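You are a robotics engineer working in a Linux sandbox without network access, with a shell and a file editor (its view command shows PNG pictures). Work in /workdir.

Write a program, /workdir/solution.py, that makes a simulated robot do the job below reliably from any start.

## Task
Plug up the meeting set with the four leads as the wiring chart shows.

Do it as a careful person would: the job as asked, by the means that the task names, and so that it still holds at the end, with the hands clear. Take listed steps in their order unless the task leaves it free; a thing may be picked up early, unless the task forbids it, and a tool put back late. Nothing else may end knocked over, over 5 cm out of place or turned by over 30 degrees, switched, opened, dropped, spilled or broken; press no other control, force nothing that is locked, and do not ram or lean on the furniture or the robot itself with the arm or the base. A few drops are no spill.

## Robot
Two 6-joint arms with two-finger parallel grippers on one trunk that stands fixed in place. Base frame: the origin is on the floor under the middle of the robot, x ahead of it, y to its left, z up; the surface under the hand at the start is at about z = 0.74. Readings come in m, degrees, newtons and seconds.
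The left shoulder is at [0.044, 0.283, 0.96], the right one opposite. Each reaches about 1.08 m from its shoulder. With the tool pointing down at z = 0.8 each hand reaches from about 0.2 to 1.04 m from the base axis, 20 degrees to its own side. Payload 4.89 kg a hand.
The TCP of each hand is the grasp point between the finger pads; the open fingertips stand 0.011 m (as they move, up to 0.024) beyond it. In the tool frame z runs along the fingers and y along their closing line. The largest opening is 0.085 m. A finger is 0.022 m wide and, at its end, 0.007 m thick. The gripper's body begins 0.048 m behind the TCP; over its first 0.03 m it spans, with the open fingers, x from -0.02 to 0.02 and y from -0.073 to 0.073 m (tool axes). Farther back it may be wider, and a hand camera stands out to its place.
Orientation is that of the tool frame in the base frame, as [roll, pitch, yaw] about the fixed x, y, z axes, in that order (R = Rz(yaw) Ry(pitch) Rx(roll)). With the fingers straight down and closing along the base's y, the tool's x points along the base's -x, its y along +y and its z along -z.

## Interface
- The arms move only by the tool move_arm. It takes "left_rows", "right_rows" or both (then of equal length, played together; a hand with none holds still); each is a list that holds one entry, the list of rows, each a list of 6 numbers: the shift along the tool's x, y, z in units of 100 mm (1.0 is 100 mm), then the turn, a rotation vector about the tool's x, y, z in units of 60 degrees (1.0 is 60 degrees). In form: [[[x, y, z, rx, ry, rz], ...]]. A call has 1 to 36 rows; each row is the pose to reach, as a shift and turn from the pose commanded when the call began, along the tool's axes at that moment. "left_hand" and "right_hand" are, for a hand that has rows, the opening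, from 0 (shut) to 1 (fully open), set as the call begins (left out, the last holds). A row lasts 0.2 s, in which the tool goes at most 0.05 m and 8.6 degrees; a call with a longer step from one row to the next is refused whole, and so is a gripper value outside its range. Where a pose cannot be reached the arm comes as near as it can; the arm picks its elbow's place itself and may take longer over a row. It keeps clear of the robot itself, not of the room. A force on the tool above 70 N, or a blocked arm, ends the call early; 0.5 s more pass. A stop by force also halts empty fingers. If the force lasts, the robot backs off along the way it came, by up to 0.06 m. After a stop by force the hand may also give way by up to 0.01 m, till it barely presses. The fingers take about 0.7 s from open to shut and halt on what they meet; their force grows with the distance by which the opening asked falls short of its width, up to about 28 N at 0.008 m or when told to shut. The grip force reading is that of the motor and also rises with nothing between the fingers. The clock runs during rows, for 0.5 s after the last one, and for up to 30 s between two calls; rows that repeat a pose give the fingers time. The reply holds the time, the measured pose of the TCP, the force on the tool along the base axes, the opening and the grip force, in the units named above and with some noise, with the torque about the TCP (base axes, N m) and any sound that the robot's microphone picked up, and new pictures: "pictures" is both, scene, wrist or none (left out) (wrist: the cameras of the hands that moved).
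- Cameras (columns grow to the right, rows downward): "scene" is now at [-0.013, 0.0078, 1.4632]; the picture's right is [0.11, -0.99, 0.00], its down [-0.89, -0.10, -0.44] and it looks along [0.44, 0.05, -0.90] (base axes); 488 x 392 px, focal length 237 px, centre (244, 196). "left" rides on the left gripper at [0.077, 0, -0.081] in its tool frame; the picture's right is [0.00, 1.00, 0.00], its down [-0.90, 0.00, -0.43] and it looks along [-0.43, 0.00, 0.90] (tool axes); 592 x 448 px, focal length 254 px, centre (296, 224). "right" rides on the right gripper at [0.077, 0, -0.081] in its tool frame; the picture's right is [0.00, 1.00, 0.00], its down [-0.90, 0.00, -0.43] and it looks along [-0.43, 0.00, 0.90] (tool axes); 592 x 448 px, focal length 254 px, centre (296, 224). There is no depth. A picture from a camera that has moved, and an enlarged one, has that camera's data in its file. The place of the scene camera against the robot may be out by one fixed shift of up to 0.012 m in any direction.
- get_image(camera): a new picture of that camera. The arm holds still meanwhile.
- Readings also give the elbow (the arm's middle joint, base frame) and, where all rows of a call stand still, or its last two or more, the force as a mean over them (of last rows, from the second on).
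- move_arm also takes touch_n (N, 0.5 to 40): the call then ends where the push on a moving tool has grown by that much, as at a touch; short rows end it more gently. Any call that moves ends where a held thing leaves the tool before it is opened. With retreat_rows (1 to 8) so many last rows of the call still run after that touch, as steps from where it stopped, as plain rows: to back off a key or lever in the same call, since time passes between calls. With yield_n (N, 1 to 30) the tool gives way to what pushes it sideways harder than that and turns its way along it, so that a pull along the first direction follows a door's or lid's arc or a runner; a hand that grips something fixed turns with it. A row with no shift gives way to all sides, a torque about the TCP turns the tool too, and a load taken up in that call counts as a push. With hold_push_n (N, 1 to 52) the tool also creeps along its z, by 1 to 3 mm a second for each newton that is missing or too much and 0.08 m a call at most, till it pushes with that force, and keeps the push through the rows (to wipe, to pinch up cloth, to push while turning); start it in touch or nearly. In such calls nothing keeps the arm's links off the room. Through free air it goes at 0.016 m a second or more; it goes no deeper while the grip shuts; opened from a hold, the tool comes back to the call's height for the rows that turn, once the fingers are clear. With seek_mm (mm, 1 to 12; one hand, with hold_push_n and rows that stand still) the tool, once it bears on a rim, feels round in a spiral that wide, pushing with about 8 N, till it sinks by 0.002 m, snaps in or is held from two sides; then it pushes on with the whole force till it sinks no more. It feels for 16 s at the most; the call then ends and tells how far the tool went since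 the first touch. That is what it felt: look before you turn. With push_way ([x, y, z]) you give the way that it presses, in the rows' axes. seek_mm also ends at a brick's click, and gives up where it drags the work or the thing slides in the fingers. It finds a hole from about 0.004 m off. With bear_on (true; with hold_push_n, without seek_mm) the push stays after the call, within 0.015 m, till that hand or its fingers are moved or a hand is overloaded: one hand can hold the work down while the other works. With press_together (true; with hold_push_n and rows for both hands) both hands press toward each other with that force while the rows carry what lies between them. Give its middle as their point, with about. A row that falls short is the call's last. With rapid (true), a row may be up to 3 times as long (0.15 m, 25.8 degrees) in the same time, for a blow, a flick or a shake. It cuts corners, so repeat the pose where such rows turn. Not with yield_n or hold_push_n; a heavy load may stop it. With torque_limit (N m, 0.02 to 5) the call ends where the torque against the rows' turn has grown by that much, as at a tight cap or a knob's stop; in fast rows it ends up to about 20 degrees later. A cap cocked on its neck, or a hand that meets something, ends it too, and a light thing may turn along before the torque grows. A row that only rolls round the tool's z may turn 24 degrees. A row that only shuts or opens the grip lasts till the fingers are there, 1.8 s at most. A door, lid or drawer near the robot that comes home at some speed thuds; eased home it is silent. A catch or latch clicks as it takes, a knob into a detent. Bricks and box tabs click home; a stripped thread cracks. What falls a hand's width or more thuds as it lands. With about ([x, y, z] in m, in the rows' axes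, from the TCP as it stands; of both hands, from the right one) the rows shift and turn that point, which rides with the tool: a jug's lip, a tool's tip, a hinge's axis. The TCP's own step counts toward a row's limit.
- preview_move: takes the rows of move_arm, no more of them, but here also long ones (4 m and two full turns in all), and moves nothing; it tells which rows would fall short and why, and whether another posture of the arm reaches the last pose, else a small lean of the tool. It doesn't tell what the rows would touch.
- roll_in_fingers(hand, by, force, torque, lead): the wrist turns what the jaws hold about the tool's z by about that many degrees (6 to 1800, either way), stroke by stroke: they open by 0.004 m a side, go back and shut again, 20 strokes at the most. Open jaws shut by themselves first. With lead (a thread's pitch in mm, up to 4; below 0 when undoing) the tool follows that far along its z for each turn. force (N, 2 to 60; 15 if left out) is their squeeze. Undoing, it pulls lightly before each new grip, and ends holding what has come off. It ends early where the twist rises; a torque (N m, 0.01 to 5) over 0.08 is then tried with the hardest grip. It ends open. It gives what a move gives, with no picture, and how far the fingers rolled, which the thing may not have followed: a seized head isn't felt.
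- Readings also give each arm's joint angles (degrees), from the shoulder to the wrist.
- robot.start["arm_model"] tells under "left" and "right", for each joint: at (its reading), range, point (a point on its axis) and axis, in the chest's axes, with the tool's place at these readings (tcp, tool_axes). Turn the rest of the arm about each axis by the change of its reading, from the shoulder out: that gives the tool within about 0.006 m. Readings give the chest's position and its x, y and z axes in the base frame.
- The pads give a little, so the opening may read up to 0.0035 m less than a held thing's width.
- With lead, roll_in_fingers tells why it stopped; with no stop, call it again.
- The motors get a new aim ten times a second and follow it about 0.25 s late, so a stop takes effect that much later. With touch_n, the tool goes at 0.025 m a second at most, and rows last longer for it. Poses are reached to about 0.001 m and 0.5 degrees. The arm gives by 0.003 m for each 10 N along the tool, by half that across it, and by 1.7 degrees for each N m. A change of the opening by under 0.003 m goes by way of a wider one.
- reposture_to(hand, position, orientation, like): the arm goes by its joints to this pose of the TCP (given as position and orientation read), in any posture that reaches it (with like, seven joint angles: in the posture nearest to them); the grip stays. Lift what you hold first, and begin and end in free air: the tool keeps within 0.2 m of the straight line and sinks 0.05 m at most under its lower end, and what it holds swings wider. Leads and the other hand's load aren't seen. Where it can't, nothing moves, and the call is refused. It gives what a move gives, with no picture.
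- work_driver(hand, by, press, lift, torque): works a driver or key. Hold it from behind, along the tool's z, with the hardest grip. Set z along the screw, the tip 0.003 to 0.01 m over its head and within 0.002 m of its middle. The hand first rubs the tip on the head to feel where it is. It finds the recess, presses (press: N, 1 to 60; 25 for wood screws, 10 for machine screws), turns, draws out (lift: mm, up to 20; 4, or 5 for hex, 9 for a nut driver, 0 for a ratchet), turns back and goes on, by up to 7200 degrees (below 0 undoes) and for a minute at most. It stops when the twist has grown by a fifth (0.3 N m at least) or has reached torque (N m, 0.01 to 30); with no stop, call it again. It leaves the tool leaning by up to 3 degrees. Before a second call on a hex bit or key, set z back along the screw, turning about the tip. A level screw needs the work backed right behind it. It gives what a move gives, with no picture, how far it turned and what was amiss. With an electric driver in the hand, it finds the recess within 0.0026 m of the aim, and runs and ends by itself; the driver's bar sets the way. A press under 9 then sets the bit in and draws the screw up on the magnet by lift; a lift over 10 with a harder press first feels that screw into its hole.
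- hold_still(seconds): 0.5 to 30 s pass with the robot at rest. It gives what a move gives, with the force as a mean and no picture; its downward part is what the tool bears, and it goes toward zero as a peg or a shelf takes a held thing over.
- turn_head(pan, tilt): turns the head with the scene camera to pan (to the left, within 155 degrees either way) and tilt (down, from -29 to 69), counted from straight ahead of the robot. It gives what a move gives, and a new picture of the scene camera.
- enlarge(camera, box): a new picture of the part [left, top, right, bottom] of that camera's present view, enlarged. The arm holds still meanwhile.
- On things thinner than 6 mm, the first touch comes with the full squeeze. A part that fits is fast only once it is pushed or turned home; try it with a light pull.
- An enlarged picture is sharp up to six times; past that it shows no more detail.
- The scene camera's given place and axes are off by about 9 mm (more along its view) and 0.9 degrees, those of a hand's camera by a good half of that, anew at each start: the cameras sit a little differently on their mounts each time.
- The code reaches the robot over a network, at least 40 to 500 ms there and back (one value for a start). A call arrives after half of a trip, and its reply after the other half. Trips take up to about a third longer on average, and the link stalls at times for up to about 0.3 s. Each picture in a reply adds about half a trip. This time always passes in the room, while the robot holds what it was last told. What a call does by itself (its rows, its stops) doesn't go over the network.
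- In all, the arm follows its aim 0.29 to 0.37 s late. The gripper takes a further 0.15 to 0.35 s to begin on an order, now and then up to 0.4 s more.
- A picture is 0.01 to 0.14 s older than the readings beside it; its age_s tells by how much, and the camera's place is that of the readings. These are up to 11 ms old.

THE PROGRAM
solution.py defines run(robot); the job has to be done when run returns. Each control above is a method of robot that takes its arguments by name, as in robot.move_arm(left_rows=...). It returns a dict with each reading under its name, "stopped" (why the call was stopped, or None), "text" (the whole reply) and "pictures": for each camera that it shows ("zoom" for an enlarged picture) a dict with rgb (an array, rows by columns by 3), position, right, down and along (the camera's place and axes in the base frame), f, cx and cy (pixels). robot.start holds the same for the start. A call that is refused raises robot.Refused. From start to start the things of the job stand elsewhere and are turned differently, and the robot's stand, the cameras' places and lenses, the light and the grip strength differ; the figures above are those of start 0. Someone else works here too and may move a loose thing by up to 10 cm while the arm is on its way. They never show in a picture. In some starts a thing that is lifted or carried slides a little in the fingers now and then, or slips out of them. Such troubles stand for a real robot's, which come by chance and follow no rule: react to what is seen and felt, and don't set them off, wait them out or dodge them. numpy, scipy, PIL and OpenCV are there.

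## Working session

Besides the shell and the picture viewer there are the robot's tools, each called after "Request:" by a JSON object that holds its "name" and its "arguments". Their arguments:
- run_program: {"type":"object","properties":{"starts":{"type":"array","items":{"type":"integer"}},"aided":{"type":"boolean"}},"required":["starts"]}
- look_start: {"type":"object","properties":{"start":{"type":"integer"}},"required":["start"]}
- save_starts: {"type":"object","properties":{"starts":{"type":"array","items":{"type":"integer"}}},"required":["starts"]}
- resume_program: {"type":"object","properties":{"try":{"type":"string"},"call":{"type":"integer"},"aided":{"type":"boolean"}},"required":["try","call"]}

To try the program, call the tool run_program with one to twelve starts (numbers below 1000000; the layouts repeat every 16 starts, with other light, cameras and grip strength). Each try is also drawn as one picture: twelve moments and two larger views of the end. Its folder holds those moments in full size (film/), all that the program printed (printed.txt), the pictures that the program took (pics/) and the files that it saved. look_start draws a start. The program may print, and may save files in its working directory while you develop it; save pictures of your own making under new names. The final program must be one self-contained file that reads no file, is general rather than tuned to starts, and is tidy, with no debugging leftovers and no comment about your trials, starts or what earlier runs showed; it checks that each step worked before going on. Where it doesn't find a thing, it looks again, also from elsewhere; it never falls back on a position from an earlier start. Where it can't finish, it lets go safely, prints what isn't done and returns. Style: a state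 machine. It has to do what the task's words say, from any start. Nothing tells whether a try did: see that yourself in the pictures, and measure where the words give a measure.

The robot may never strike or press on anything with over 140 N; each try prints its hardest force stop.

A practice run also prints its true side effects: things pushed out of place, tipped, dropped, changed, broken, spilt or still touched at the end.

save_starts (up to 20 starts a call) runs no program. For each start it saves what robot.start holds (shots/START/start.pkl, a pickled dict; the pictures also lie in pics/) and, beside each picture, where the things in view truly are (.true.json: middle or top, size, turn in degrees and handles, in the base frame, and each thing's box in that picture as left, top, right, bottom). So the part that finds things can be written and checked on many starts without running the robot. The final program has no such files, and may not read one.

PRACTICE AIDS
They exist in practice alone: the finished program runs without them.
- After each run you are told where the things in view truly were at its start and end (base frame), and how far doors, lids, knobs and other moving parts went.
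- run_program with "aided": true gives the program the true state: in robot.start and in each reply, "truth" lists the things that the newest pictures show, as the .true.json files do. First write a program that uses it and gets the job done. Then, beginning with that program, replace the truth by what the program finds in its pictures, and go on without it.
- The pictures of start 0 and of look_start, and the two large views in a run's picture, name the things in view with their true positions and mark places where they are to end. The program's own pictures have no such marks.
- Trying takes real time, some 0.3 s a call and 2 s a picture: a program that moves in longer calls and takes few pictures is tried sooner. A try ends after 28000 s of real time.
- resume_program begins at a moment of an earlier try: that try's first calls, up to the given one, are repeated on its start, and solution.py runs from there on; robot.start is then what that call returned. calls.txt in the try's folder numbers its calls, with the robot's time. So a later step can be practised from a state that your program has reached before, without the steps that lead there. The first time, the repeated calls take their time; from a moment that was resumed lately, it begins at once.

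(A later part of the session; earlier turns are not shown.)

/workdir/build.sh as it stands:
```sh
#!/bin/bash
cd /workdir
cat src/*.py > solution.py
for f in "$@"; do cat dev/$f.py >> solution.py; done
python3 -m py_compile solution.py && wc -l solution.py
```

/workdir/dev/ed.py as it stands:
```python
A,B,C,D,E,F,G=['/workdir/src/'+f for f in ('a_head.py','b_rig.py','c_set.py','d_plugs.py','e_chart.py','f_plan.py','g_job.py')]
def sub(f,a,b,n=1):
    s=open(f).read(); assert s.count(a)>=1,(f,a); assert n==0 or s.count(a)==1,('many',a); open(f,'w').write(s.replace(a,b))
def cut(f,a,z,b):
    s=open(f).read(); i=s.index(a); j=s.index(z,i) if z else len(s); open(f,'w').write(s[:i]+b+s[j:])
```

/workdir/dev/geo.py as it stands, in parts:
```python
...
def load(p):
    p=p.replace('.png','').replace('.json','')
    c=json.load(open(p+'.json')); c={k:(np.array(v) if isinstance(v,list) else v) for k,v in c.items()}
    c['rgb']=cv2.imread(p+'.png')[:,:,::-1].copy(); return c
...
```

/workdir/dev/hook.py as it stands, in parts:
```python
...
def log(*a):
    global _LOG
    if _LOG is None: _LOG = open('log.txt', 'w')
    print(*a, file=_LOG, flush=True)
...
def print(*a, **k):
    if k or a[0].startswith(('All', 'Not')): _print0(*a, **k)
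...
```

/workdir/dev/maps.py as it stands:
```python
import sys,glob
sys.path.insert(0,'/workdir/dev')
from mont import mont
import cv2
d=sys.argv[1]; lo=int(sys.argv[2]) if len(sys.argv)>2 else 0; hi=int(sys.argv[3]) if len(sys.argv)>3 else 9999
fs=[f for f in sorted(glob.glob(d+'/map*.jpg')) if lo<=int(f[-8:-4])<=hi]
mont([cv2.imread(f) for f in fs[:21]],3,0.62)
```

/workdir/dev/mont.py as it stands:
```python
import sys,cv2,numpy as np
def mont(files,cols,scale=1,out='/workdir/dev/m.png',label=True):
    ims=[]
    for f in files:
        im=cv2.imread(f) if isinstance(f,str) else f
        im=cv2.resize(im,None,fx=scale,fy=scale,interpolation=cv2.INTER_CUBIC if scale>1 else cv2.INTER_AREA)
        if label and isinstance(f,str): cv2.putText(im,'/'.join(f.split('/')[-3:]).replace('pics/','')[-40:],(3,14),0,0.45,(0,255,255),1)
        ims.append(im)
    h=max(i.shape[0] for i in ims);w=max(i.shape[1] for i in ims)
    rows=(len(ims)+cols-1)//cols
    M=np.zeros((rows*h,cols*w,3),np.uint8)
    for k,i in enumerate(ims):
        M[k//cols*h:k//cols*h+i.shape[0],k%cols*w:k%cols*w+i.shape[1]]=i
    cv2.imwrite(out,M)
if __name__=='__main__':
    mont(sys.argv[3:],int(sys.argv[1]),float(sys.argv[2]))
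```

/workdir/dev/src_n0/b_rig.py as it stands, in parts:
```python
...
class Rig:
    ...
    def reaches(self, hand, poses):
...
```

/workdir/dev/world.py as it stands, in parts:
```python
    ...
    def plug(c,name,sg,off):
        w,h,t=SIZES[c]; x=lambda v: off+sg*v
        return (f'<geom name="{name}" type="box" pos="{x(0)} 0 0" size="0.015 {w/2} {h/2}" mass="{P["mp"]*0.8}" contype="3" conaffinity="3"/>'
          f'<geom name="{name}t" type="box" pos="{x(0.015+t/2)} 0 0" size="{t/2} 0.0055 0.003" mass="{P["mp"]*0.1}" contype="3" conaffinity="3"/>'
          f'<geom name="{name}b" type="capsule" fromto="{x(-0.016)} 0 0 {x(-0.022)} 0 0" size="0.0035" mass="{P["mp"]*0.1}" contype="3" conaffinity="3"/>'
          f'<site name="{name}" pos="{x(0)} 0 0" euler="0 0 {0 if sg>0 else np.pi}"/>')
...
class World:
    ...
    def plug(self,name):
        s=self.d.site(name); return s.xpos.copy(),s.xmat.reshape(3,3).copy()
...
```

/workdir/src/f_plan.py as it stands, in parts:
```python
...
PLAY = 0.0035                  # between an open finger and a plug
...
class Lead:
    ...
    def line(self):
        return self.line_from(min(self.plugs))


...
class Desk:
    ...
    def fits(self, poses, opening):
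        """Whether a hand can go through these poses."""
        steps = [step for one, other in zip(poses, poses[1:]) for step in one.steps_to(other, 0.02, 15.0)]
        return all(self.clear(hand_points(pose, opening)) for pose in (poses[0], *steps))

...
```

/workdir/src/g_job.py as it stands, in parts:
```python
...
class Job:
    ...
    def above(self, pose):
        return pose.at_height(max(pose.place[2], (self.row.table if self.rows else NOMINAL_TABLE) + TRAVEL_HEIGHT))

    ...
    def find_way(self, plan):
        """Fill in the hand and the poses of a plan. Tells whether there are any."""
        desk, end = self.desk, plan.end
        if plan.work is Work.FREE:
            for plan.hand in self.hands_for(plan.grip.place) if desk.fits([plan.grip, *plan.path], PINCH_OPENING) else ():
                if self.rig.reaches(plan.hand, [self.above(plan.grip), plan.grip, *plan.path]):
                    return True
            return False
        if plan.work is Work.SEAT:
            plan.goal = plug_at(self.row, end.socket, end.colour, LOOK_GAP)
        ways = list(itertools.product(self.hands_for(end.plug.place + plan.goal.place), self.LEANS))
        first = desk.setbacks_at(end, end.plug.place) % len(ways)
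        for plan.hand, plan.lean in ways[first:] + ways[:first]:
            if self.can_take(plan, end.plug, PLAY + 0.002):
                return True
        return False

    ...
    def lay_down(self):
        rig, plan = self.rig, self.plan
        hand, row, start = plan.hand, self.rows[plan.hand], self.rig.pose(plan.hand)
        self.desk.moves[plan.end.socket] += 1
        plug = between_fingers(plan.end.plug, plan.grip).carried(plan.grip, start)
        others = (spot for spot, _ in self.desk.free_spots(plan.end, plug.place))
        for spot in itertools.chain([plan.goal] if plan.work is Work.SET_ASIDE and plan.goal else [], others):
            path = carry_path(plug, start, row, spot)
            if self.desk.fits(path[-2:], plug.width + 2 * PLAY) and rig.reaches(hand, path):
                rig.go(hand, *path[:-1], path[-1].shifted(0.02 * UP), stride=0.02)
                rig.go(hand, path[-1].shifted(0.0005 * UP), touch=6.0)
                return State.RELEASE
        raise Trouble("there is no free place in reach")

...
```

View /workdir/dev/m.png

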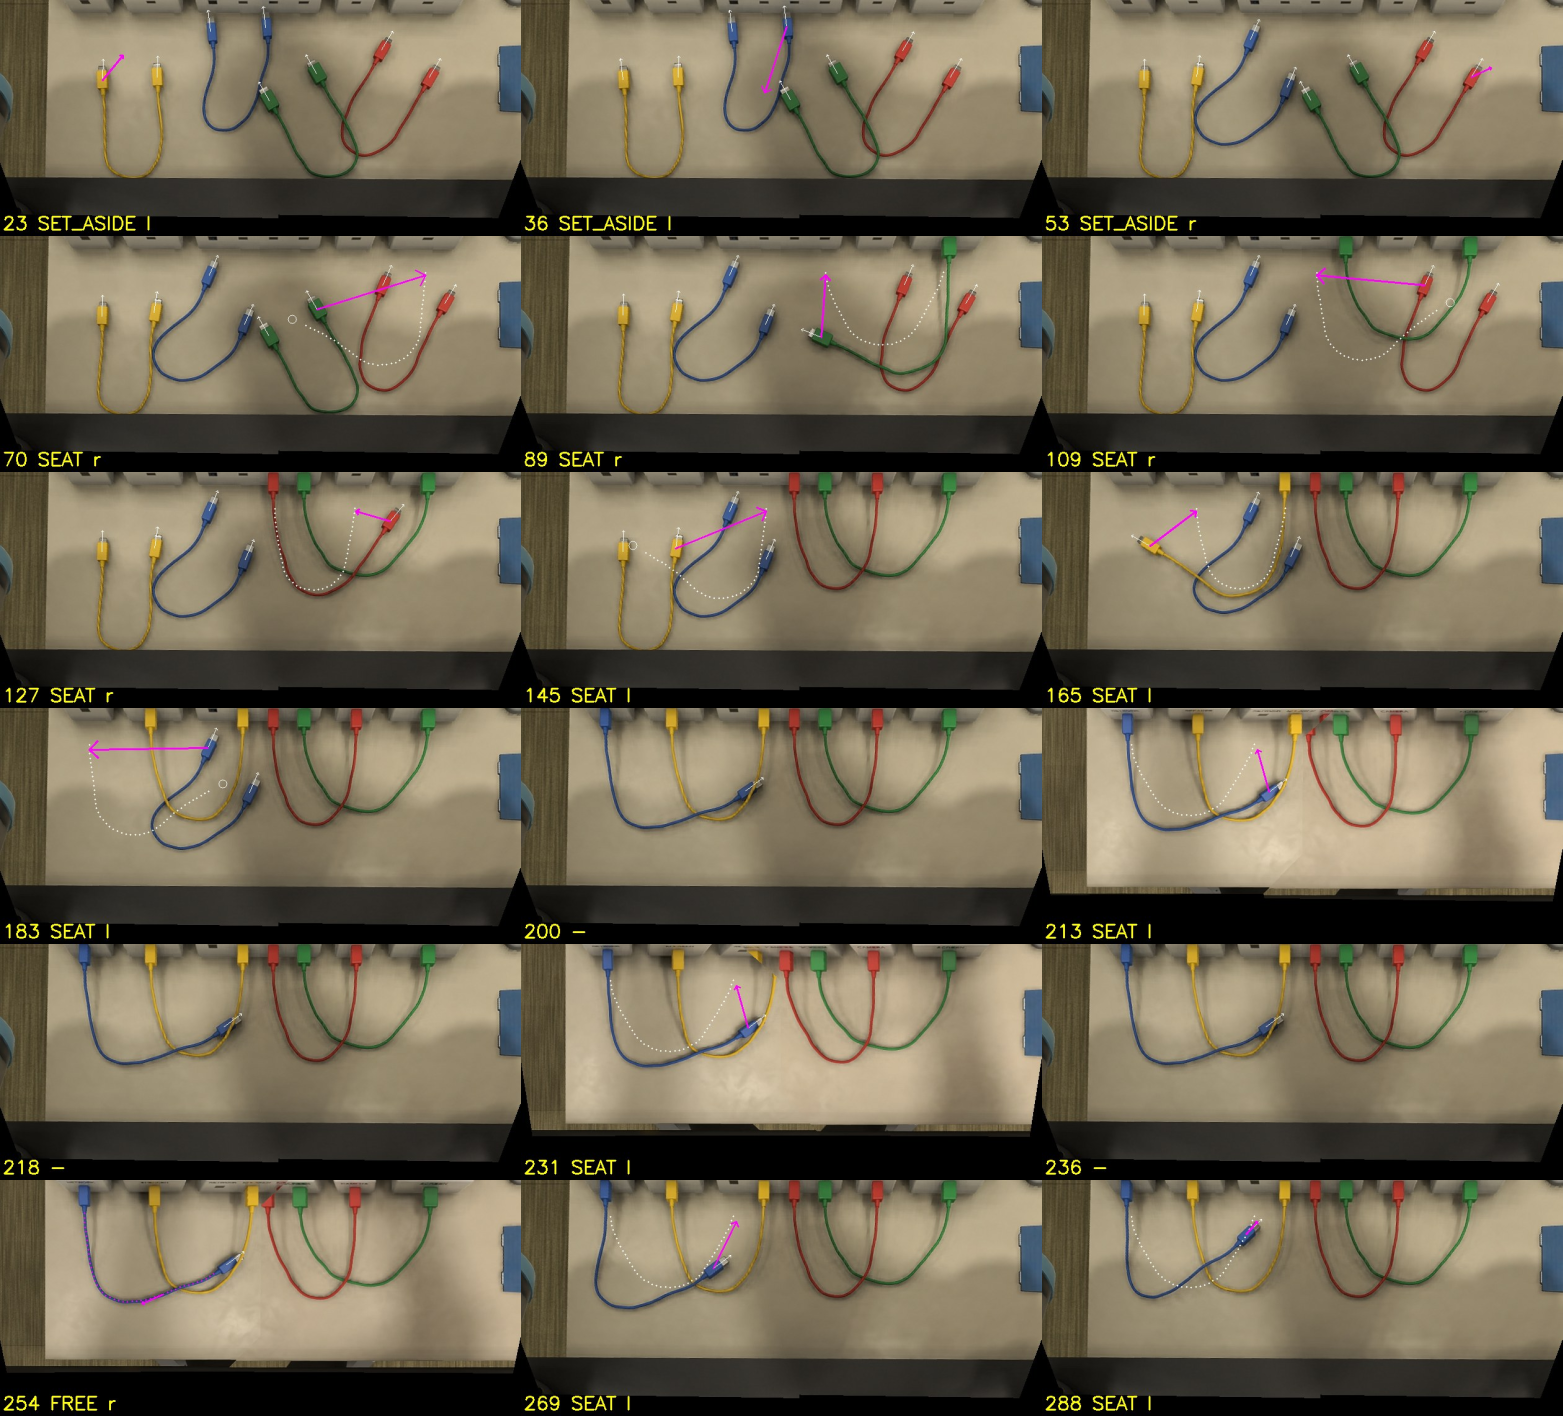

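```bash
cd /workdir && diff dev/src_n0/f_plan.py dev/src_n1/f_plan.py; cat dev/fake.py
```

```text
9a10
> IN_THE_WAY = 1.2               # and of one that there is still time to set aside
237c238
<     """The cost of the chance that another lead is in the way of the fingers that take a plug."""
---
>     """The chance that another lead is in the way of the fingers that take a plug."""
244c245
<     return BLOCKED * (1.0 - np.prod(1.0 - np.array(chances)))
---
>     return 1.0 - np.prod(1.0 - np.array(chances))
306c307
<         return (hindrance(self.row, lead.plugs[socket], lead.doubt, other) + 0.25 * (len(other.loose) == 1)
---
>         return (IN_THE_WAY * hindrance(self.row, lead.plugs[socket], lead.doubt, other) + 0.25 * (len(other.loose) == 1)
413a415,422
>     def regrets(self):
>         """For each end of the leads that are seen whole: how much more the job costs if it is next."""
>         costs = {sockets[0]: cost for cost, sockets in self.orders()}
>         ends = [end for end in self.ends if end.socket in costs]
>         for first, end in itertools.permutations(ends, 2):
>             costs[first.socket] += (BLOCKED - IN_THE_WAY) * self.blocking(first, end) * (first.colour != end.colour)
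>         return {socket: cost - self.orders()[0][0] for socket, cost in costs.items()}
> 
416,417c425,426
<         order = {sockets[0]: cost for cost, sockets in self.orders()}
<         taking = {end.socket: self.taking_cost(end) for end in self.ends if end.socket in order}
---
>         regrets = self.regrets()
>         taking = {end.socket: self.taking_cost(end) for end in self.ends if end.socket in regrets}
419c428
<         options = [(order[end.socket], Plan(Work.SEAT, end)) for end in ready]
---
>         options = [(regrets[end.socket], Plan(Work.SEAT, end)) for end in ready]
421c430
<             threats = [other.socket for other in ready if other is not end and self.would_block(other, end)]
---
>             threats = [other.socket for other in ready if other is not end and self.blocking(other, end) > 0.35]
423c432,433
<         return [plan for _, plan in sorted(options, key=lambda option: option[0] + taking[option[1].end.socket])]
---
>         options = [(cost + taking[plan.end.socket], plan) for cost, plan in options if cost < min(regrets.values()) + 2.0]
>         return [plan for _, plan in sorted(options, key=lambda option: option[0])]
425,426c435,436
<     def would_block(self, first, end):
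<         """Whether an end's plug is likely to be out of the fingers' reach once another is home."""
---
>     def blocking(self, first, end):
>         """The chance that an end's plug is out of the fingers' reach once another is home."""
428,429c438,439
<             return shading(self.row, first.socket, end.plug.place, 0.008) > 0.3
<         return hindrance(self.row, end.plug, 0.004, self.forecast.seated(self.leads[first.colour], first.socket)) > 0.4 * BLOCKED
---
>             return shading(self.row, first.socket, end.plug.place, 0.008)
>         return hindrance(self.row, end.plug, 0.004, self.forecast.seated(self.leads[first.colour], first.socket))
443c453
<                 yield 0.5 + 7.0 * way_along(route)[-1] + cost, Plan(Work.SET_ASIDE, end, goal=spot)
---
>                 yield 0.5 + 7.0 * way_along(route)[-1] + cost - self.orders()[0][0], Plan(Work.SET_ASIDE, end, goal=spot)
447c457,460
<         options = [(self.taking_cost(end), Plan(Work.SEAT, end)) for end in self.ends if end.plug]
---
>         regrets = self.regrets()
>         least = min(regrets.values(), default=0.0)
>         options = [(self.taking_cost(end) + regrets.get(end.socket, least) - least, Plan(Work.SEAT, end))
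>                    for end in self.ends if end.plug]
465c478
<                         + sum(hindrance(self.row, spot, 0.008, lead) for lead in done)
---
>                         + BLOCKED * sum(hindrance(self.row, spot, 0.008, lead) for lead in done)
"""A stand-in for the robot's interface on top of dev/world.py"""
import numpy as np, pickle
from world import *
DOWN=np.diag([-1.,1,-1]); CAM=np.array([0.077,0,-0.081]); CAX=np.array([[0,-0.9027,-0.4303],[1,0,0],[0,-0.4303,0.9027]])
H=('left','right')
def axes_of(q): return Rot.from_euler('ZXY',[q[3],q[4],-q[5]]).as_matrix()@DOWN
class Fake:
    class Refused(Exception): pass
    def __init__(self,w,rng,slip=0.0):
        self.w=w; self.rng=rng; self.slip=slip; self.t=0.0; self.cmd={h:w.hand(h) for h in H}; self.open={h:0.085 for h in H}
        self.has={h:False for h in H}; self.slip_in={h:None for h in H}; self.slips=0
        self.start=self.reply(); self.start['arm_model']={'left':{'point':[[0.06,0.42,0]]},'right':{'point':[[0.06,-0.42,0]]}}
        self.start['pictures']={c:self.camera(c) for c in (*H,'scene')}
        for h in H: self.start[h+'_joint angles']=[0]*7
    def camera(self,c):
        if c=='scene':
            s,k=np.sin(np.radians(52)),np.cos(np.radians(52)); p=np.array([0.0,0,1.47]); A=np.array([[0,-1,0],[-s,0,-k],[k,0,-s]]).T; f,size=237.,(488,392)
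        else: q=self.w.hand(c); T=axes_of(q); p=q[:3]+T@CAM; A=T@CAX; f,size=254.,(592,448)
        return dict(position=p,right=A[:,0],down=A[:,1],along=A[:,2],f=f,cx=size[0]/2,cy=size[1]/2,rgb=np.zeros((size[1],size[0],3),np.uint8))
    def reply(self,stopped=None,pictures=None):
        w=self.w; r=dict(t=self.t,stopped=stopped,pictures=pictures or {},text='heard: '+', '.join(w.sounds) if w.sounds else ''); w.sounds.clear()
        for h in H:
            q=w.hand(h); r[h+'_position']=np.round(q[:3],4).tolist(); r[h+'_orientation']=np.round(Rot.from_matrix(axes_of(q)).as_euler('xyz',degrees=True),2).tolist()
            r[h+'_gripper_width']=max(0.0,w.width(h)); r[h+'_finger_force']=22.0 if self.open[h]==0 and w.width(h)<0.03 else 0.0; r[h+'_ft_force']=w.force(h)
        return r
    def enlarge(self,camera,box):
        c=self.camera(camera); size=c['rgb'].shape[1::-1]; z=size[0]/(box[2]-box[0])
        c.update(f=c['f']*z,cx=(c['cx']-box[0])*z,cy=(c['cy']-box[1])*z)
        c['rgb']=self.w.draw(c['position'],np.stack([c['right'],c['down'],c['along']],1),c['f'],c['cx'],c['cy'],size)
        return self.reply(pictures={'zoom':c})
    def preview_move(self,**k): return dict(text='ok',stopped=None)
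    def hold_still(self,seconds): self.w.run(min(seconds,1.0)); return self.reply()
    def reposture_to(self,hand,position,orientation,like=None):
        self.cmd[hand]=np.array([*position,0,0,0]); self.w.put_hand(hand,self.cmd[hand]); self.w.run(0.02); return self.reply()
    def move_arm(self,touch_n=None,pictures=None,**k):
        w=self.w; paths={}
        for h in H:
            if h+'_rows' not in k: continue
            q=self.cmd[h]; T=axes_of(q); P=[q]
            for r in k[h+'_rows'][0]:
                a=Rot.from_matrix(T@Rot.from_rotvec(np.array(r[3:])*60,degrees=True).as_matrix()@DOWN).as_euler('ZXY')*[1,1,-1]
                a[0]=P[-1][3]+(a[0]-P[-1][3]+np.pi)%(2*np.pi)-np.pi; P.append(np.array([*(q[:3]+T@r[:3]/10),*a]))
            paths[h]=P
            if k.get(h+'_hand') is not None:
                self.open[h]=k[h+'_hand']*0.085
                if self.open[h]>0: self.has[h]=False; self.slip_in[h]=None
        stop=None; f0={h:w.force(h) for h in paths}; tick=0.04; n=len(next(iter(paths.values())))
        w.pulling=bool(touch_n is None)
        for i in range(1,n+1):
            a={h:P[i-1] for h,P in paths.items()}; b={h:P[min(i,n-1)] for h,P in paths.items()}
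            dur=0.2 if not touch_n else max(0.2,max(np.linalg.norm(b[h][:3]-a[h][:3]) for h in a)/0.04)
            self.t+=dur
            low=[h for h in paths if self.has[h] or min(a[h][2],b[h][2])<TABLE+0.10]
            if not low:
                for h in paths: w.put_hand(h,b[h]); w.put_fingers(h,self.open[h]); self.cmd[h]=b[h]
                w.run(0.2 if (w.d.tree_asleep[:len(w.colours)]<0).any() and self.busy>0 else 0.004); self.busy-=1; continue
            self.busy=6; m=int(np.ceil(dur/tick))
            for j in range(1,m+1):
                for h in paths:
                    self.cmd[h]=a[h]+(b[h]-a[h])*j/m; c=w.hc[h]; w.d.ctrl[c:c+6]=self.cmd[h]
                    want=self.open[h]/2 if self.open[h]>0 else max(-0.0002,w.width(h)/2-0.004)
                    if self.slip_in[h] is not None and self.cmd[h][2]>TABLE+0.05:
                        self.slip_in[h]-=tick
                        if self.slip_in[h]<0: want=0.014
                        if self.slip_in[h]<-0.5: self.slip_in[h]=None; self.slips+=1
                    w.d.ctrl[c+6]+=np.clip(want-w.d.ctrl[c+6],-0.0015,0.0015)
                w.run(dur/m)
                for h in paths:
                    if self.open[h]==0 and not self.has[h] and w.width(h)>0.002 and w.held(h):
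                        self.has[h]=True; self.slip_in[h]=self.rng.uniform(0.1,2.0) if self.rng.random()<self.slip else None
                    if self.has[h] and w.width(h)<0.001: self.has[h]=False; stop='the held thing left the tool'
                    way=b[h][:3]-a[h][:3]; F=w.force(h)
                    if touch_n and way.any() and (-(F-f0[h])@way/np.linalg.norm(way)>touch_n or 'snap' in w.sounds): stop='as was asked'
                    if np.linalg.norm(F)>70: stop='stopped by force'
                if stop: break
            if stop: break
        if stop:
            for h in paths:
                if 'snap' not in w.sounds: w.d.ctrl[w.hc[h]:w.hc[h]+6]=self.cmd[h]=w.hand(h)
            w.run(0.2)
        return self.reply(stop)
    busy=0
def shortcuts(g,w):
    """skip the calibration and measure a held plug by the truth"""
    Job,State,Row,Desk,Plug,Trouble=(g[k] for k in ('Job','State','Row','Desk','Plug','Trouble'))
    def find_set(self):
        self.row=Row(w.origin.copy(),0.0); self.rows={h:self.row for h in H}; self.desk=Desk(self.row,WIRING); return State.SURVEY
    def fit_plug(view,guess,spread,*a,_f=g['fit_plug'],**k):
        if not k.get('held'): return _f(view,guess,spread,*a,**k)
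        p,A=min((w.plug(guess.colour+e) for e in '01'),key=lambda x:np.linalg.norm(x[0]-guess.place))
        if A[:,2]@guess.axes[:,2]<0: A=A*[1,-1,-1]
        return Plug(guess.colour,p,A),1.0 if np.linalg.norm(p-guess.place)<0.012 and A[:,0]@guess.axes[:,0]>0.6 and A[:,1]@guess.axes[:,1]>0.9 else 0.3
    Job.find_set=find_set; g['fit_plug']=fit_plug; g['measure_socket']=lambda *a,**k: None
LAY=pickle.load(open('/workdir/dev/layouts.pkl','rb'))
def layout(seed):
    rng=np.random.default_rng(seed)
    if seed<1000:
        o,L,pile=LAY[seed%16]; order=sorted(COL,key=lambda c:sum(b==c for a,b in pile)-sum(a==c for a,b in pile))
        return o,{c:np.array(L[c])+(seed>=16)*rng.normal(size=3)*[0.0015,0.0015,1] for c in COL},order
    while True:
        L={c:np.array(LAY[rng.integers(16)][1][c])+rng.normal(size=3)*[0.015,0.015,8] for c in COL}; order=list(rng.permutation(COL)); ok=True; S={}
        for c in COL:
            u=u_shape(*L[c]); d=np.array([np.cos(np.radians(L[c][2])),np.sin(np.radians(L[c][2]))])
            S[c]=(u,np.array([e+t*d for e in (u[0],u[-1]) for t in (0.01,0.025,0.04,0.05)]))
            ok&=S[c][1][:,0].max()<-0.004 and S[c][1][:,1].max()<0.325 and S[c][1][:,1].min()>-0.33 and u[:,0].min()>-0.335
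        for c in COL:
            for e in COL:
                if c!=e:
                    gap=lambda a,b: np.linalg.norm(a[:,None]-b,axis=2).min()
                    ok&=gap(S[c][1],S[e][1])>0.024 and (order.index(c)>order.index(e) or gap(S[c][1],S[e][0])>0.018)
        if ok: return LAY[rng.integers(16)][0],L,order
def make(seed,P=PAR):
    o,L,order=layout(seed); w=World(o,P)
    w.drop_in([(c,u_shape(*L[c])+o[:2],L[c][2],L[c][2]) for c in order]); return w
```

```bash
cd /workdir && grep -n -B22 -A6 '20.5 mm' runs/029_start37/log.txt | cut -c1-200; python3 dev/maps.py runs/029_start34
```

```text
255-  end 6 red [ -66.  -300.   -26.5] [22.5  0.   0. ]
256-  end 4 red [ -94.  -217.   -26.5] [22.5  0.   0. ]
257-  end 7 green [ -99. -175.  -26.] [-30.   0.   0.]
258-  costs [(2.9, '12467'), (3.0, '21467'), (3.9, '46127'), (5.9, '71246')] ['b<y'] taking {2: np.float64(0.0), 1: np.float64(0.4), 6: np.float64(0.0), 4: np.float64(1.1), 7: np.float64(0.0)}
259-    #109 preview ok
260-  plan #109 SEAT 1 yellow [-77.  296.  -26.5] [75.  0.  0.] left 15.0 yaw 75 
261-INSPECT (t=257)
262-    #110 t264.3 l n13 [-79.8 290.4 156.3] [-180.0, 0.2, -104.9] F[ 0.5 -0.8  0.1] w23.5 g0 left_hand=0.28
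263-    #111 enlarge left
264-      truth [-87. 290. -13.] yaw 77.0 tilt 81 [0.747, 0.771]
265-      truth [-16.  24.  -0.] yaw 0.0 tilt 90 [0.766, 0.778]
266-      fit yellow [-87.5 292.2 -17.2] [ 72.5   6.9 -26.2] share 0.95  change [-5.7 -1.1  9.2] [-26.    7.4  -0.9]
267-    #112 preview ok
268-    #113 t267.4 l n5 [-87.5 287.8  48.3] [180.0, 8.0, -107.6] F[ 0.7 -0.1 -0.2] w23.5 g0 
269-    #114 enlarge left
270-      truth [-87. 290. -13.] yaw 77.0 tilt 81 [0.747, 0.771]
271-      truth [-16.  24.  -0.] yaw 0.0 tilt 90 [0.766, 0.778]
272-      fit yellow [-86.9 292.3 -15. ] [ 72.5   8.8 -25.7] share 0.96  change [ 0.  -1.5  1.8] [0.5 1.7 0.8]
273-GRASP (t=267)
274-    #115 t269.1 l n1 [-88.1 288.1  24.4] [179.9, 6.4, -107.6] F[-0.7 -0.5  0.1] w23.5 g0 
275-    #116 t271.1 l n2 [-87.3 288.1   6.4] [-180.0, 6.4, -107.6] F[0.7 0.2 0.4] w23.5 g0 touch_n=7.00
276-    #117 t273.3 l n4 [-87.2 288.1   6.4] [-180.0, 6.4, -107.6] F[ 0.  -0.   0.1] w20.5 g42 left_hand=0.00
277:  !!  grasp the fingers shut to 20.5 mm
278-RECOVER (t=273)
279-    #118 t275.5 l n4 [-87.3 288.2   6.4] [-180.0, 6.4, -107.6] F[-0.2  0.3  0.2] w29.2 g0 left_hand=0.35
280-    #119 t279.7 l n16 [-319.5  666.5  306.7] [-179.7, 0.2, -179.8] F[-0.3 -0.8  0.1] w29.2 g0 
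281-SURVEY (t=280)
282-    #120 enlarge scene
283-    #121 enlarge scene
```

```bash
cd /workdir && cat > /tmp/e.py <<'EOF'
import sys; sys.path.insert(0,'/workdir/dev')
from ed import *
sub(G,"self.desk.fits(path[-2:], plug.width + 2 * PLAY) and rig.reaches(hand, path)","self.desk.fits(path[-2:], plug.width + 2 * PLAY) and rig.reaches(hand, path[-2:])")
sub(G,"[self.above(plan.grip), plan.grip, *plan.path]):","[self.above(plan.grip), plan.grip, *plan.path, self.above(plan.path[-1])]):")
EOF
python3 /tmp/e.py; grep -l moves.pkl dev/*.py; ls dev; cat dev/lib.py | head -60
```

```text
dev/fit_world.py
dev/t_x.py
ba1.py
base.py
brief.sh
cal0_left.npy
cals.pkl
collect.py
ed.py
ends.py
exp.py
exp_cap.py
fake.py
fit2.py
fit2.txt
fit_world.py
geo.py
held.pkl
held_res.pkl
hook.py
layouts.pkl
lib.py
m.png
m1.png
maps.py
maps2.py
mkexp.py
mont.py
moves.pkl
moves.txt
show.py
sim
sim.py
src_n0
src_n1
src_v15
src_v22
src_v28
surv.py
t_chart.py
t_col.py
t_det.py
t_det2.py
t_dim.py
t_dim2.py
t_find.py
t_fit5.py
t_fit6.py
t_fit7.py
t_free.py
t_hand.py
t_held.py
t_held2.py
t_held3.py
t_held4.py
t_lay.py
t_order.py
t_part.py
t_part2.py
t_prof.py
t_row.py
t_starts.py
t_two.py
t_x.py
tally.sh
world.py
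import sys,glob,time,json,pickle; sys.path.insert(0,'/workdir/dev')
from geo import load
from mont import mont
exec(''.join(open(f).read() for f in sorted(glob.glob('/workdir/src/[a-e]_*.py'))))
np.set_printoptions(suppress=True,linewidth=200,precision=4)
CALS=pickle.load(open('/workdir/dev/cals.pkl','rb'))
DIRS=sorted(glob.glob('/workdir/runs/009_*')+glob.glob('/workdir/runs/010_*'))
def true_plugs(n):
    t=json.load(open('/workdir/shots/%d/pics/000_scene.true.json'%(n%16)))
    t=t if isinstance(t,list) else t.get('things',t)
    return [x for x in t if 'plug' in x['name']]
def overlay(view,plug,scale=1,held=False):
    im=np.ascontiguousarray(view.rgb[:,:,::-1])
    if scale!=1: im=cv2.resize(im,None,fx=scale,fy=scale,interpolation=cv2.INTER_CUBIC)
    pts,_=outline_of(plug,view,held)
    for u,v in view.project(plug.to_base(pts))*scale: cv2.circle(im,(int(u),int(v)),1,(255,0,255),-1)
    u,v=view.project(plug.along(plug.nose))*scale; cv2.circle(im,(int(u),int(v)),3,(255,255,0),1)
    return im
exec(open('/workdir/src/f_plan.py').read())
import re
def episodes(d):
    """zoom pictures of the hands with the state in which they were taken"""
    fault,rows,wiring=pickle.load(open(d+'/cal.pkl','rb'))
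    zs=sorted(glob.glob(d+'/pics/*zoom.png')); out=[]; k=0; state=None; cur=None
    for l in open(d+'/log.txt'):
        if re.match(r'[A-Z_]+ \(t=',l): state=l.split()[0]; cur=None
        m=re.match(r'    #\d+ t\S+ ([lr]) n\d+ \[(.*?)\] \[(.*?)\]',l)
        if m: last=m
        m=re.match(r'    #(\d+) enlarge (\w+)',l)
        if m:
            cur=dict(state=state,file=zs[k],cam=m[2],call=int(m[1]),truth=[],fits=[]); k+=1
            if m[2]!='scene':
                cur['row']=Row(*rows[m[2]]); cur['fault']=fault[m[2]]
                cur['pose']=Pose.from_axes(cur['row'].to_base(np.array(last[2].split(),float)/1000),Rotation.from_euler('xyz',eval(last[3]),degrees=True).as_matrix(),0)
            else: cur['fault']=fault['scene']
            out.append(cur)
        m=re.match(r'      truth \[(.*?)\] yaw (\S+) tilt (\S+)',l)
        if m and cur: cur['truth'].append((np.array(m[1].split(),float),float(m[2]),float(m[3])))
        m=re.match(r'      fit n=\d (\w+) \[(.*?)\] \[(.*?)\] share (\S+)',l)
        if m and cur: cur['fits'].append((m[1],np.array(m[2].split(),float)/1000,np.array(m[3].split(),float),float(m[4])))
    mean=Row(np.mean([r[0] for r in rows.values()],0),np.mean([r[1] for r in rows.values()]))
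    for e in out:
        e['mean']=mean
        e['plugs']=[Plug(c,mean.to_base(p),Rotation.from_euler('ZYX',a,degrees=True).as_matrix()) for c,p,a,_ in e['fits']]
    return out
def view_of(e): return View(load(e['file']),e['fault'])
def desk_of(f):
    views,row,wiring,seated,setbacks,moves=pickle.load(open(f,'rb'))
    d=Desk(Row(*row),wiring); d.seated=set(seated); d.setbacks=setbacks; d.moves=Counter(moves)
    d.update([View(*v) for v in views]); return d
def tint_image(tm):
    im=np.zeros(tm.points.shape[:2]+(3,))
    for c,k in zip(COLOURS,[(255,80,0),(0,255,255),(0,0,255),(0,255,0)]): im+=tm.tints[c][...,None]*k
    return np.ascontiguousarray(np.clip(im,0,255).astype(np.uint8)[::-1,::-1])
def fits_of(d):
    """every logged fit of a run: state, picture file, fault, guess, fitted plug, truth"""
    txt=open(d+'/log.txt').read()
    cal={m[1]:(Row(np.array(eval('['+m[2]+']')),float(m[3])),np.array(m[4].split(),float)) for m in re.finditer(r'   (left|right) Row\(origin=array\(\[(.*?)\]\), yaw=(\S+)\) \[(.*?)\]',txt)}
    mean=Row(np.mean([r[0].origin for r in cal.values()],0),np.mean([r[0].yaw for r in cal.values()]))
    zs=sorted(glob.glob(d+'/pics/*zoom.png')); k=0; out=[]; state=None; nth=0
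```

```bash
cd /workdir && (nohup python3 dev/sim.py n0 dev/src_n0 1000:1048 > dev/sim/n0b.txt 2>&1 &) ; sleep 1; echo started
```

```text
started
```

```bash
cd /workdir && cat > dev/landings.py <<'EOF'
"""first-plug moves from the logs: partner before and after, mirrored so that the partner lies to +y of the socket"""
import glob,re,sys,pickle,numpy as np
P=[0.275,0.170,0.072,0.024,-0.024,-0.072,-0.155,-0.267]; PART={0:2,2:0,1:3,3:1,4:6,6:4,5:7,7:5}
def landings(dirs):
    out=[]
    for d in dirs:
        try: txt=open(d+'/log.txt').read()
        except FileNotFoundError: continue
        ch=[]
        for part in txt.split('\nCHOOSE')[1:]:
            ends={int(m[1]):(np.array(m[2].split(),float)[:2]/1000,float(m[3].split()[0])) for m in re.finditer(r'  end (\d) \w+ \[(.*?)\] \[(.*?)\]',part)}
            seated=eval(re.search(r'seated (\[.*\])',part)[1]); m=re.search(r'  HOME (\d)',part)
            ch.append((ends,seated,int(m[1]) if m else None))
        for (e0,s0,k),(e1,s1,_) in zip(ch,ch[1:]):
            if k is not None and PART[k] in e0 and PART[k] in e1 and k in e0 and k in s1 and PART[k] not in s0:
                s=np.sign(k-PART[k]); f=lambda e:(e[0][0],s*(e[0][1]-P[k]),s*((e[1]+180)%360-180))
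                out.append((d,k,f(e0[k]),f(e0[PART[k]]),f(e1[PART[k]])))
    return out
if __name__=='__main__':
    L=landings(sorted(glob.glob('/workdir/runs/0[2-9][0-9]_*')))
    pickle.dump(L,open('/workdir/dev/landings.pkl','wb')); print(len(L))
    import matplotlib; matplotlib.use('Agg')
EOF
python3 dev/landings.py; python3 -c "import matplotlib; print(matplotlib.__version__)"
```

```text
130Traceback (most recent call last):
  File "/workdir/dev/landings.py", line 22, in <module>
    import matplotlib; matplotlib.use('Agg')
    ^^^^^^^^^^^^^^^^^
ModuleNotFoundError: No module named 'matplotlib'
Traceback (most recent call last):
  File "<string>", line 1, in <module>
    import matplotlib; print(matplotlib.__version__)
    ^^^^^^^^^^^^^^^^^
ModuleNotFoundError: No module named 'matplotlib'
```

```bash
cd /workdir && sed -i '$d' dev/landings.py && cat > dev/t_land.py <<'EOF'
import pickle,numpy as np,cv2
L=pickle.load(open('/workdir/dev/landings.pkl','rb'))
im=np.full((560,1500,3),255,np.uint8); S=3000
def P(x,y): return int(60+(y)*S),int(20-x*S)
for y in np.arange(0,0.48,0.05): cv2.line(im,P(0,y),P(-0.17,y),(220,220,220)); cv2.putText(im,'%.2f'%y,P(-0.175,y),0,0.5,(0,0,0))
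for x in np.arange(0,-0.18,-0.05): cv2.line(im,P(x,0),P(x,0.47),(220,220,220))
E=[]
for d,k,own,a,b in L:
    gap=np.array([a[0]+0.015,a[1]]); dr=np.interp(np.linalg.norm(gap),(0.19,0.24),(0,1)); p=np.array(a[:2])+dr*(np.array([0.5*gap[0]-0.037,0.215])-gap)
    E.append((np.linalg.norm(gap),*(np.array(b[:2])-p),np.linalg.norm(np.array(b[:2])-[-0.015,0])))
    cv2.arrowedLine(im,P(*a[:2]),P(*b[:2]),[(200,0,0),(0,160,200),(200,0,0),(0,160,200),(0,0,220),(0,150,0),(0,0,220),(0,150,0)][k],1,cv2.LINE_AA,tipLength=0.05); cv2.circle(im,P(*b[:2]),3,(0,0,0),-1)
cv2.imwrite('/workdir/dev/m.png',im)
E=np.array(E)
for lo,hi in zip([0,.12,.16,.19,.21,.23,.25,.28,.32],[.12,.16,.19,.21,.23,.25,.28,.32,.6]):
    e=E[(E[:,0]>=lo)&(E[:,0]<hi)]
    if len(e): print(lo,hi,len(e),'median err',np.round(np.median(e[:,1:3],0)*1000),'sd',np.round(e[:,1:3].std(0)*1000),'dist',np.round(np.percentile(e[:,3],[10,50,90])*1000))
EOF
python3 dev/t_land.py
```

```text
0 0.12 19 median err [6. 5.] sd [14. 13.] dist [ 51.  87. 111.]
0.12 0.16 4 median err [10. 13.] sd [7. 8.] dist [123. 132. 137.]
0.16 0.19 18 median err [5. 0.] sd [10. 18.] dist [160. 172. 183.]
0.19 0.21 6 median err [ 15. -11.] sd [18.  5.] dist [189. 193. 201.]
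0.21 0.23 9 median err [  9. -21.] sd [24. 21.] dist [179. 199. 219.]
0.23 0.25 9 median err [5. 5.] sd [ 9. 10.] dist [214. 227. 240.]
0.25 0.28 32 median err [-2. -3.] sd [16. 28.] dist [173. 222. 241.]
0.28 0.32 25 median err [-12.  -4.] sd [22. 26.] dist [200. 228. 271.]
0.32 0.6 8 median err [-31.  21.] sd [14. 57.] dist [199. 262. 305.]
```

View /workdir/dev/m.png

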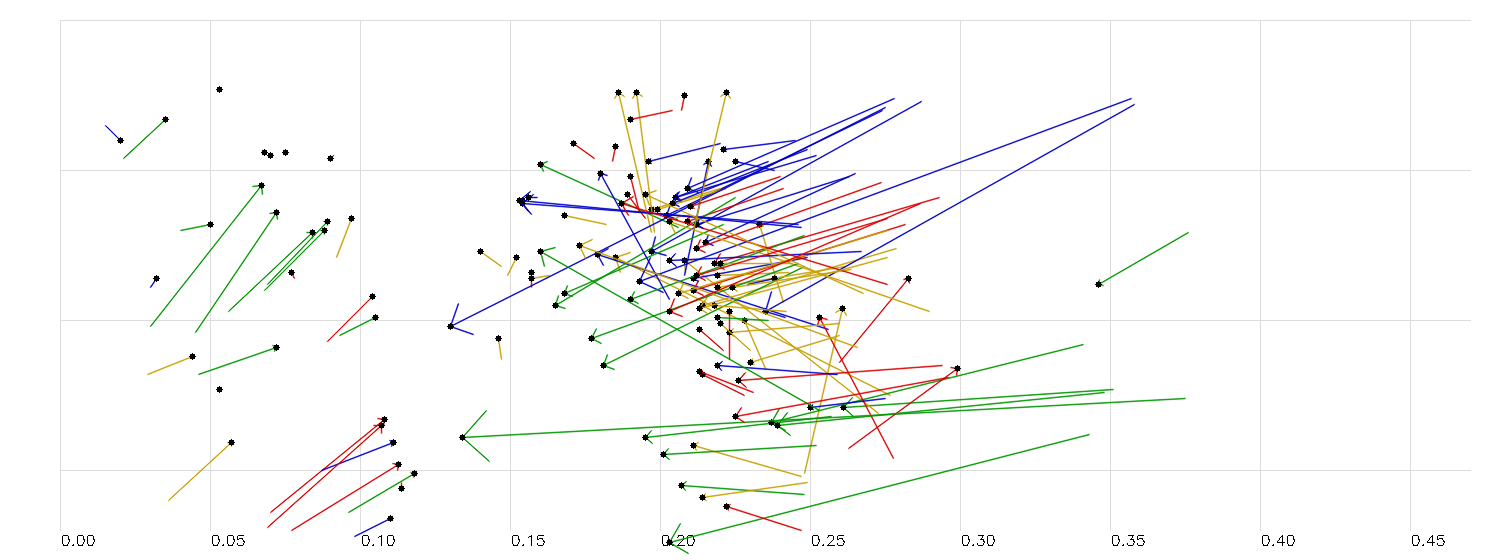

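```bash
cd /workdir && ./build.sh hook
```

```text
1774 solution.py
```

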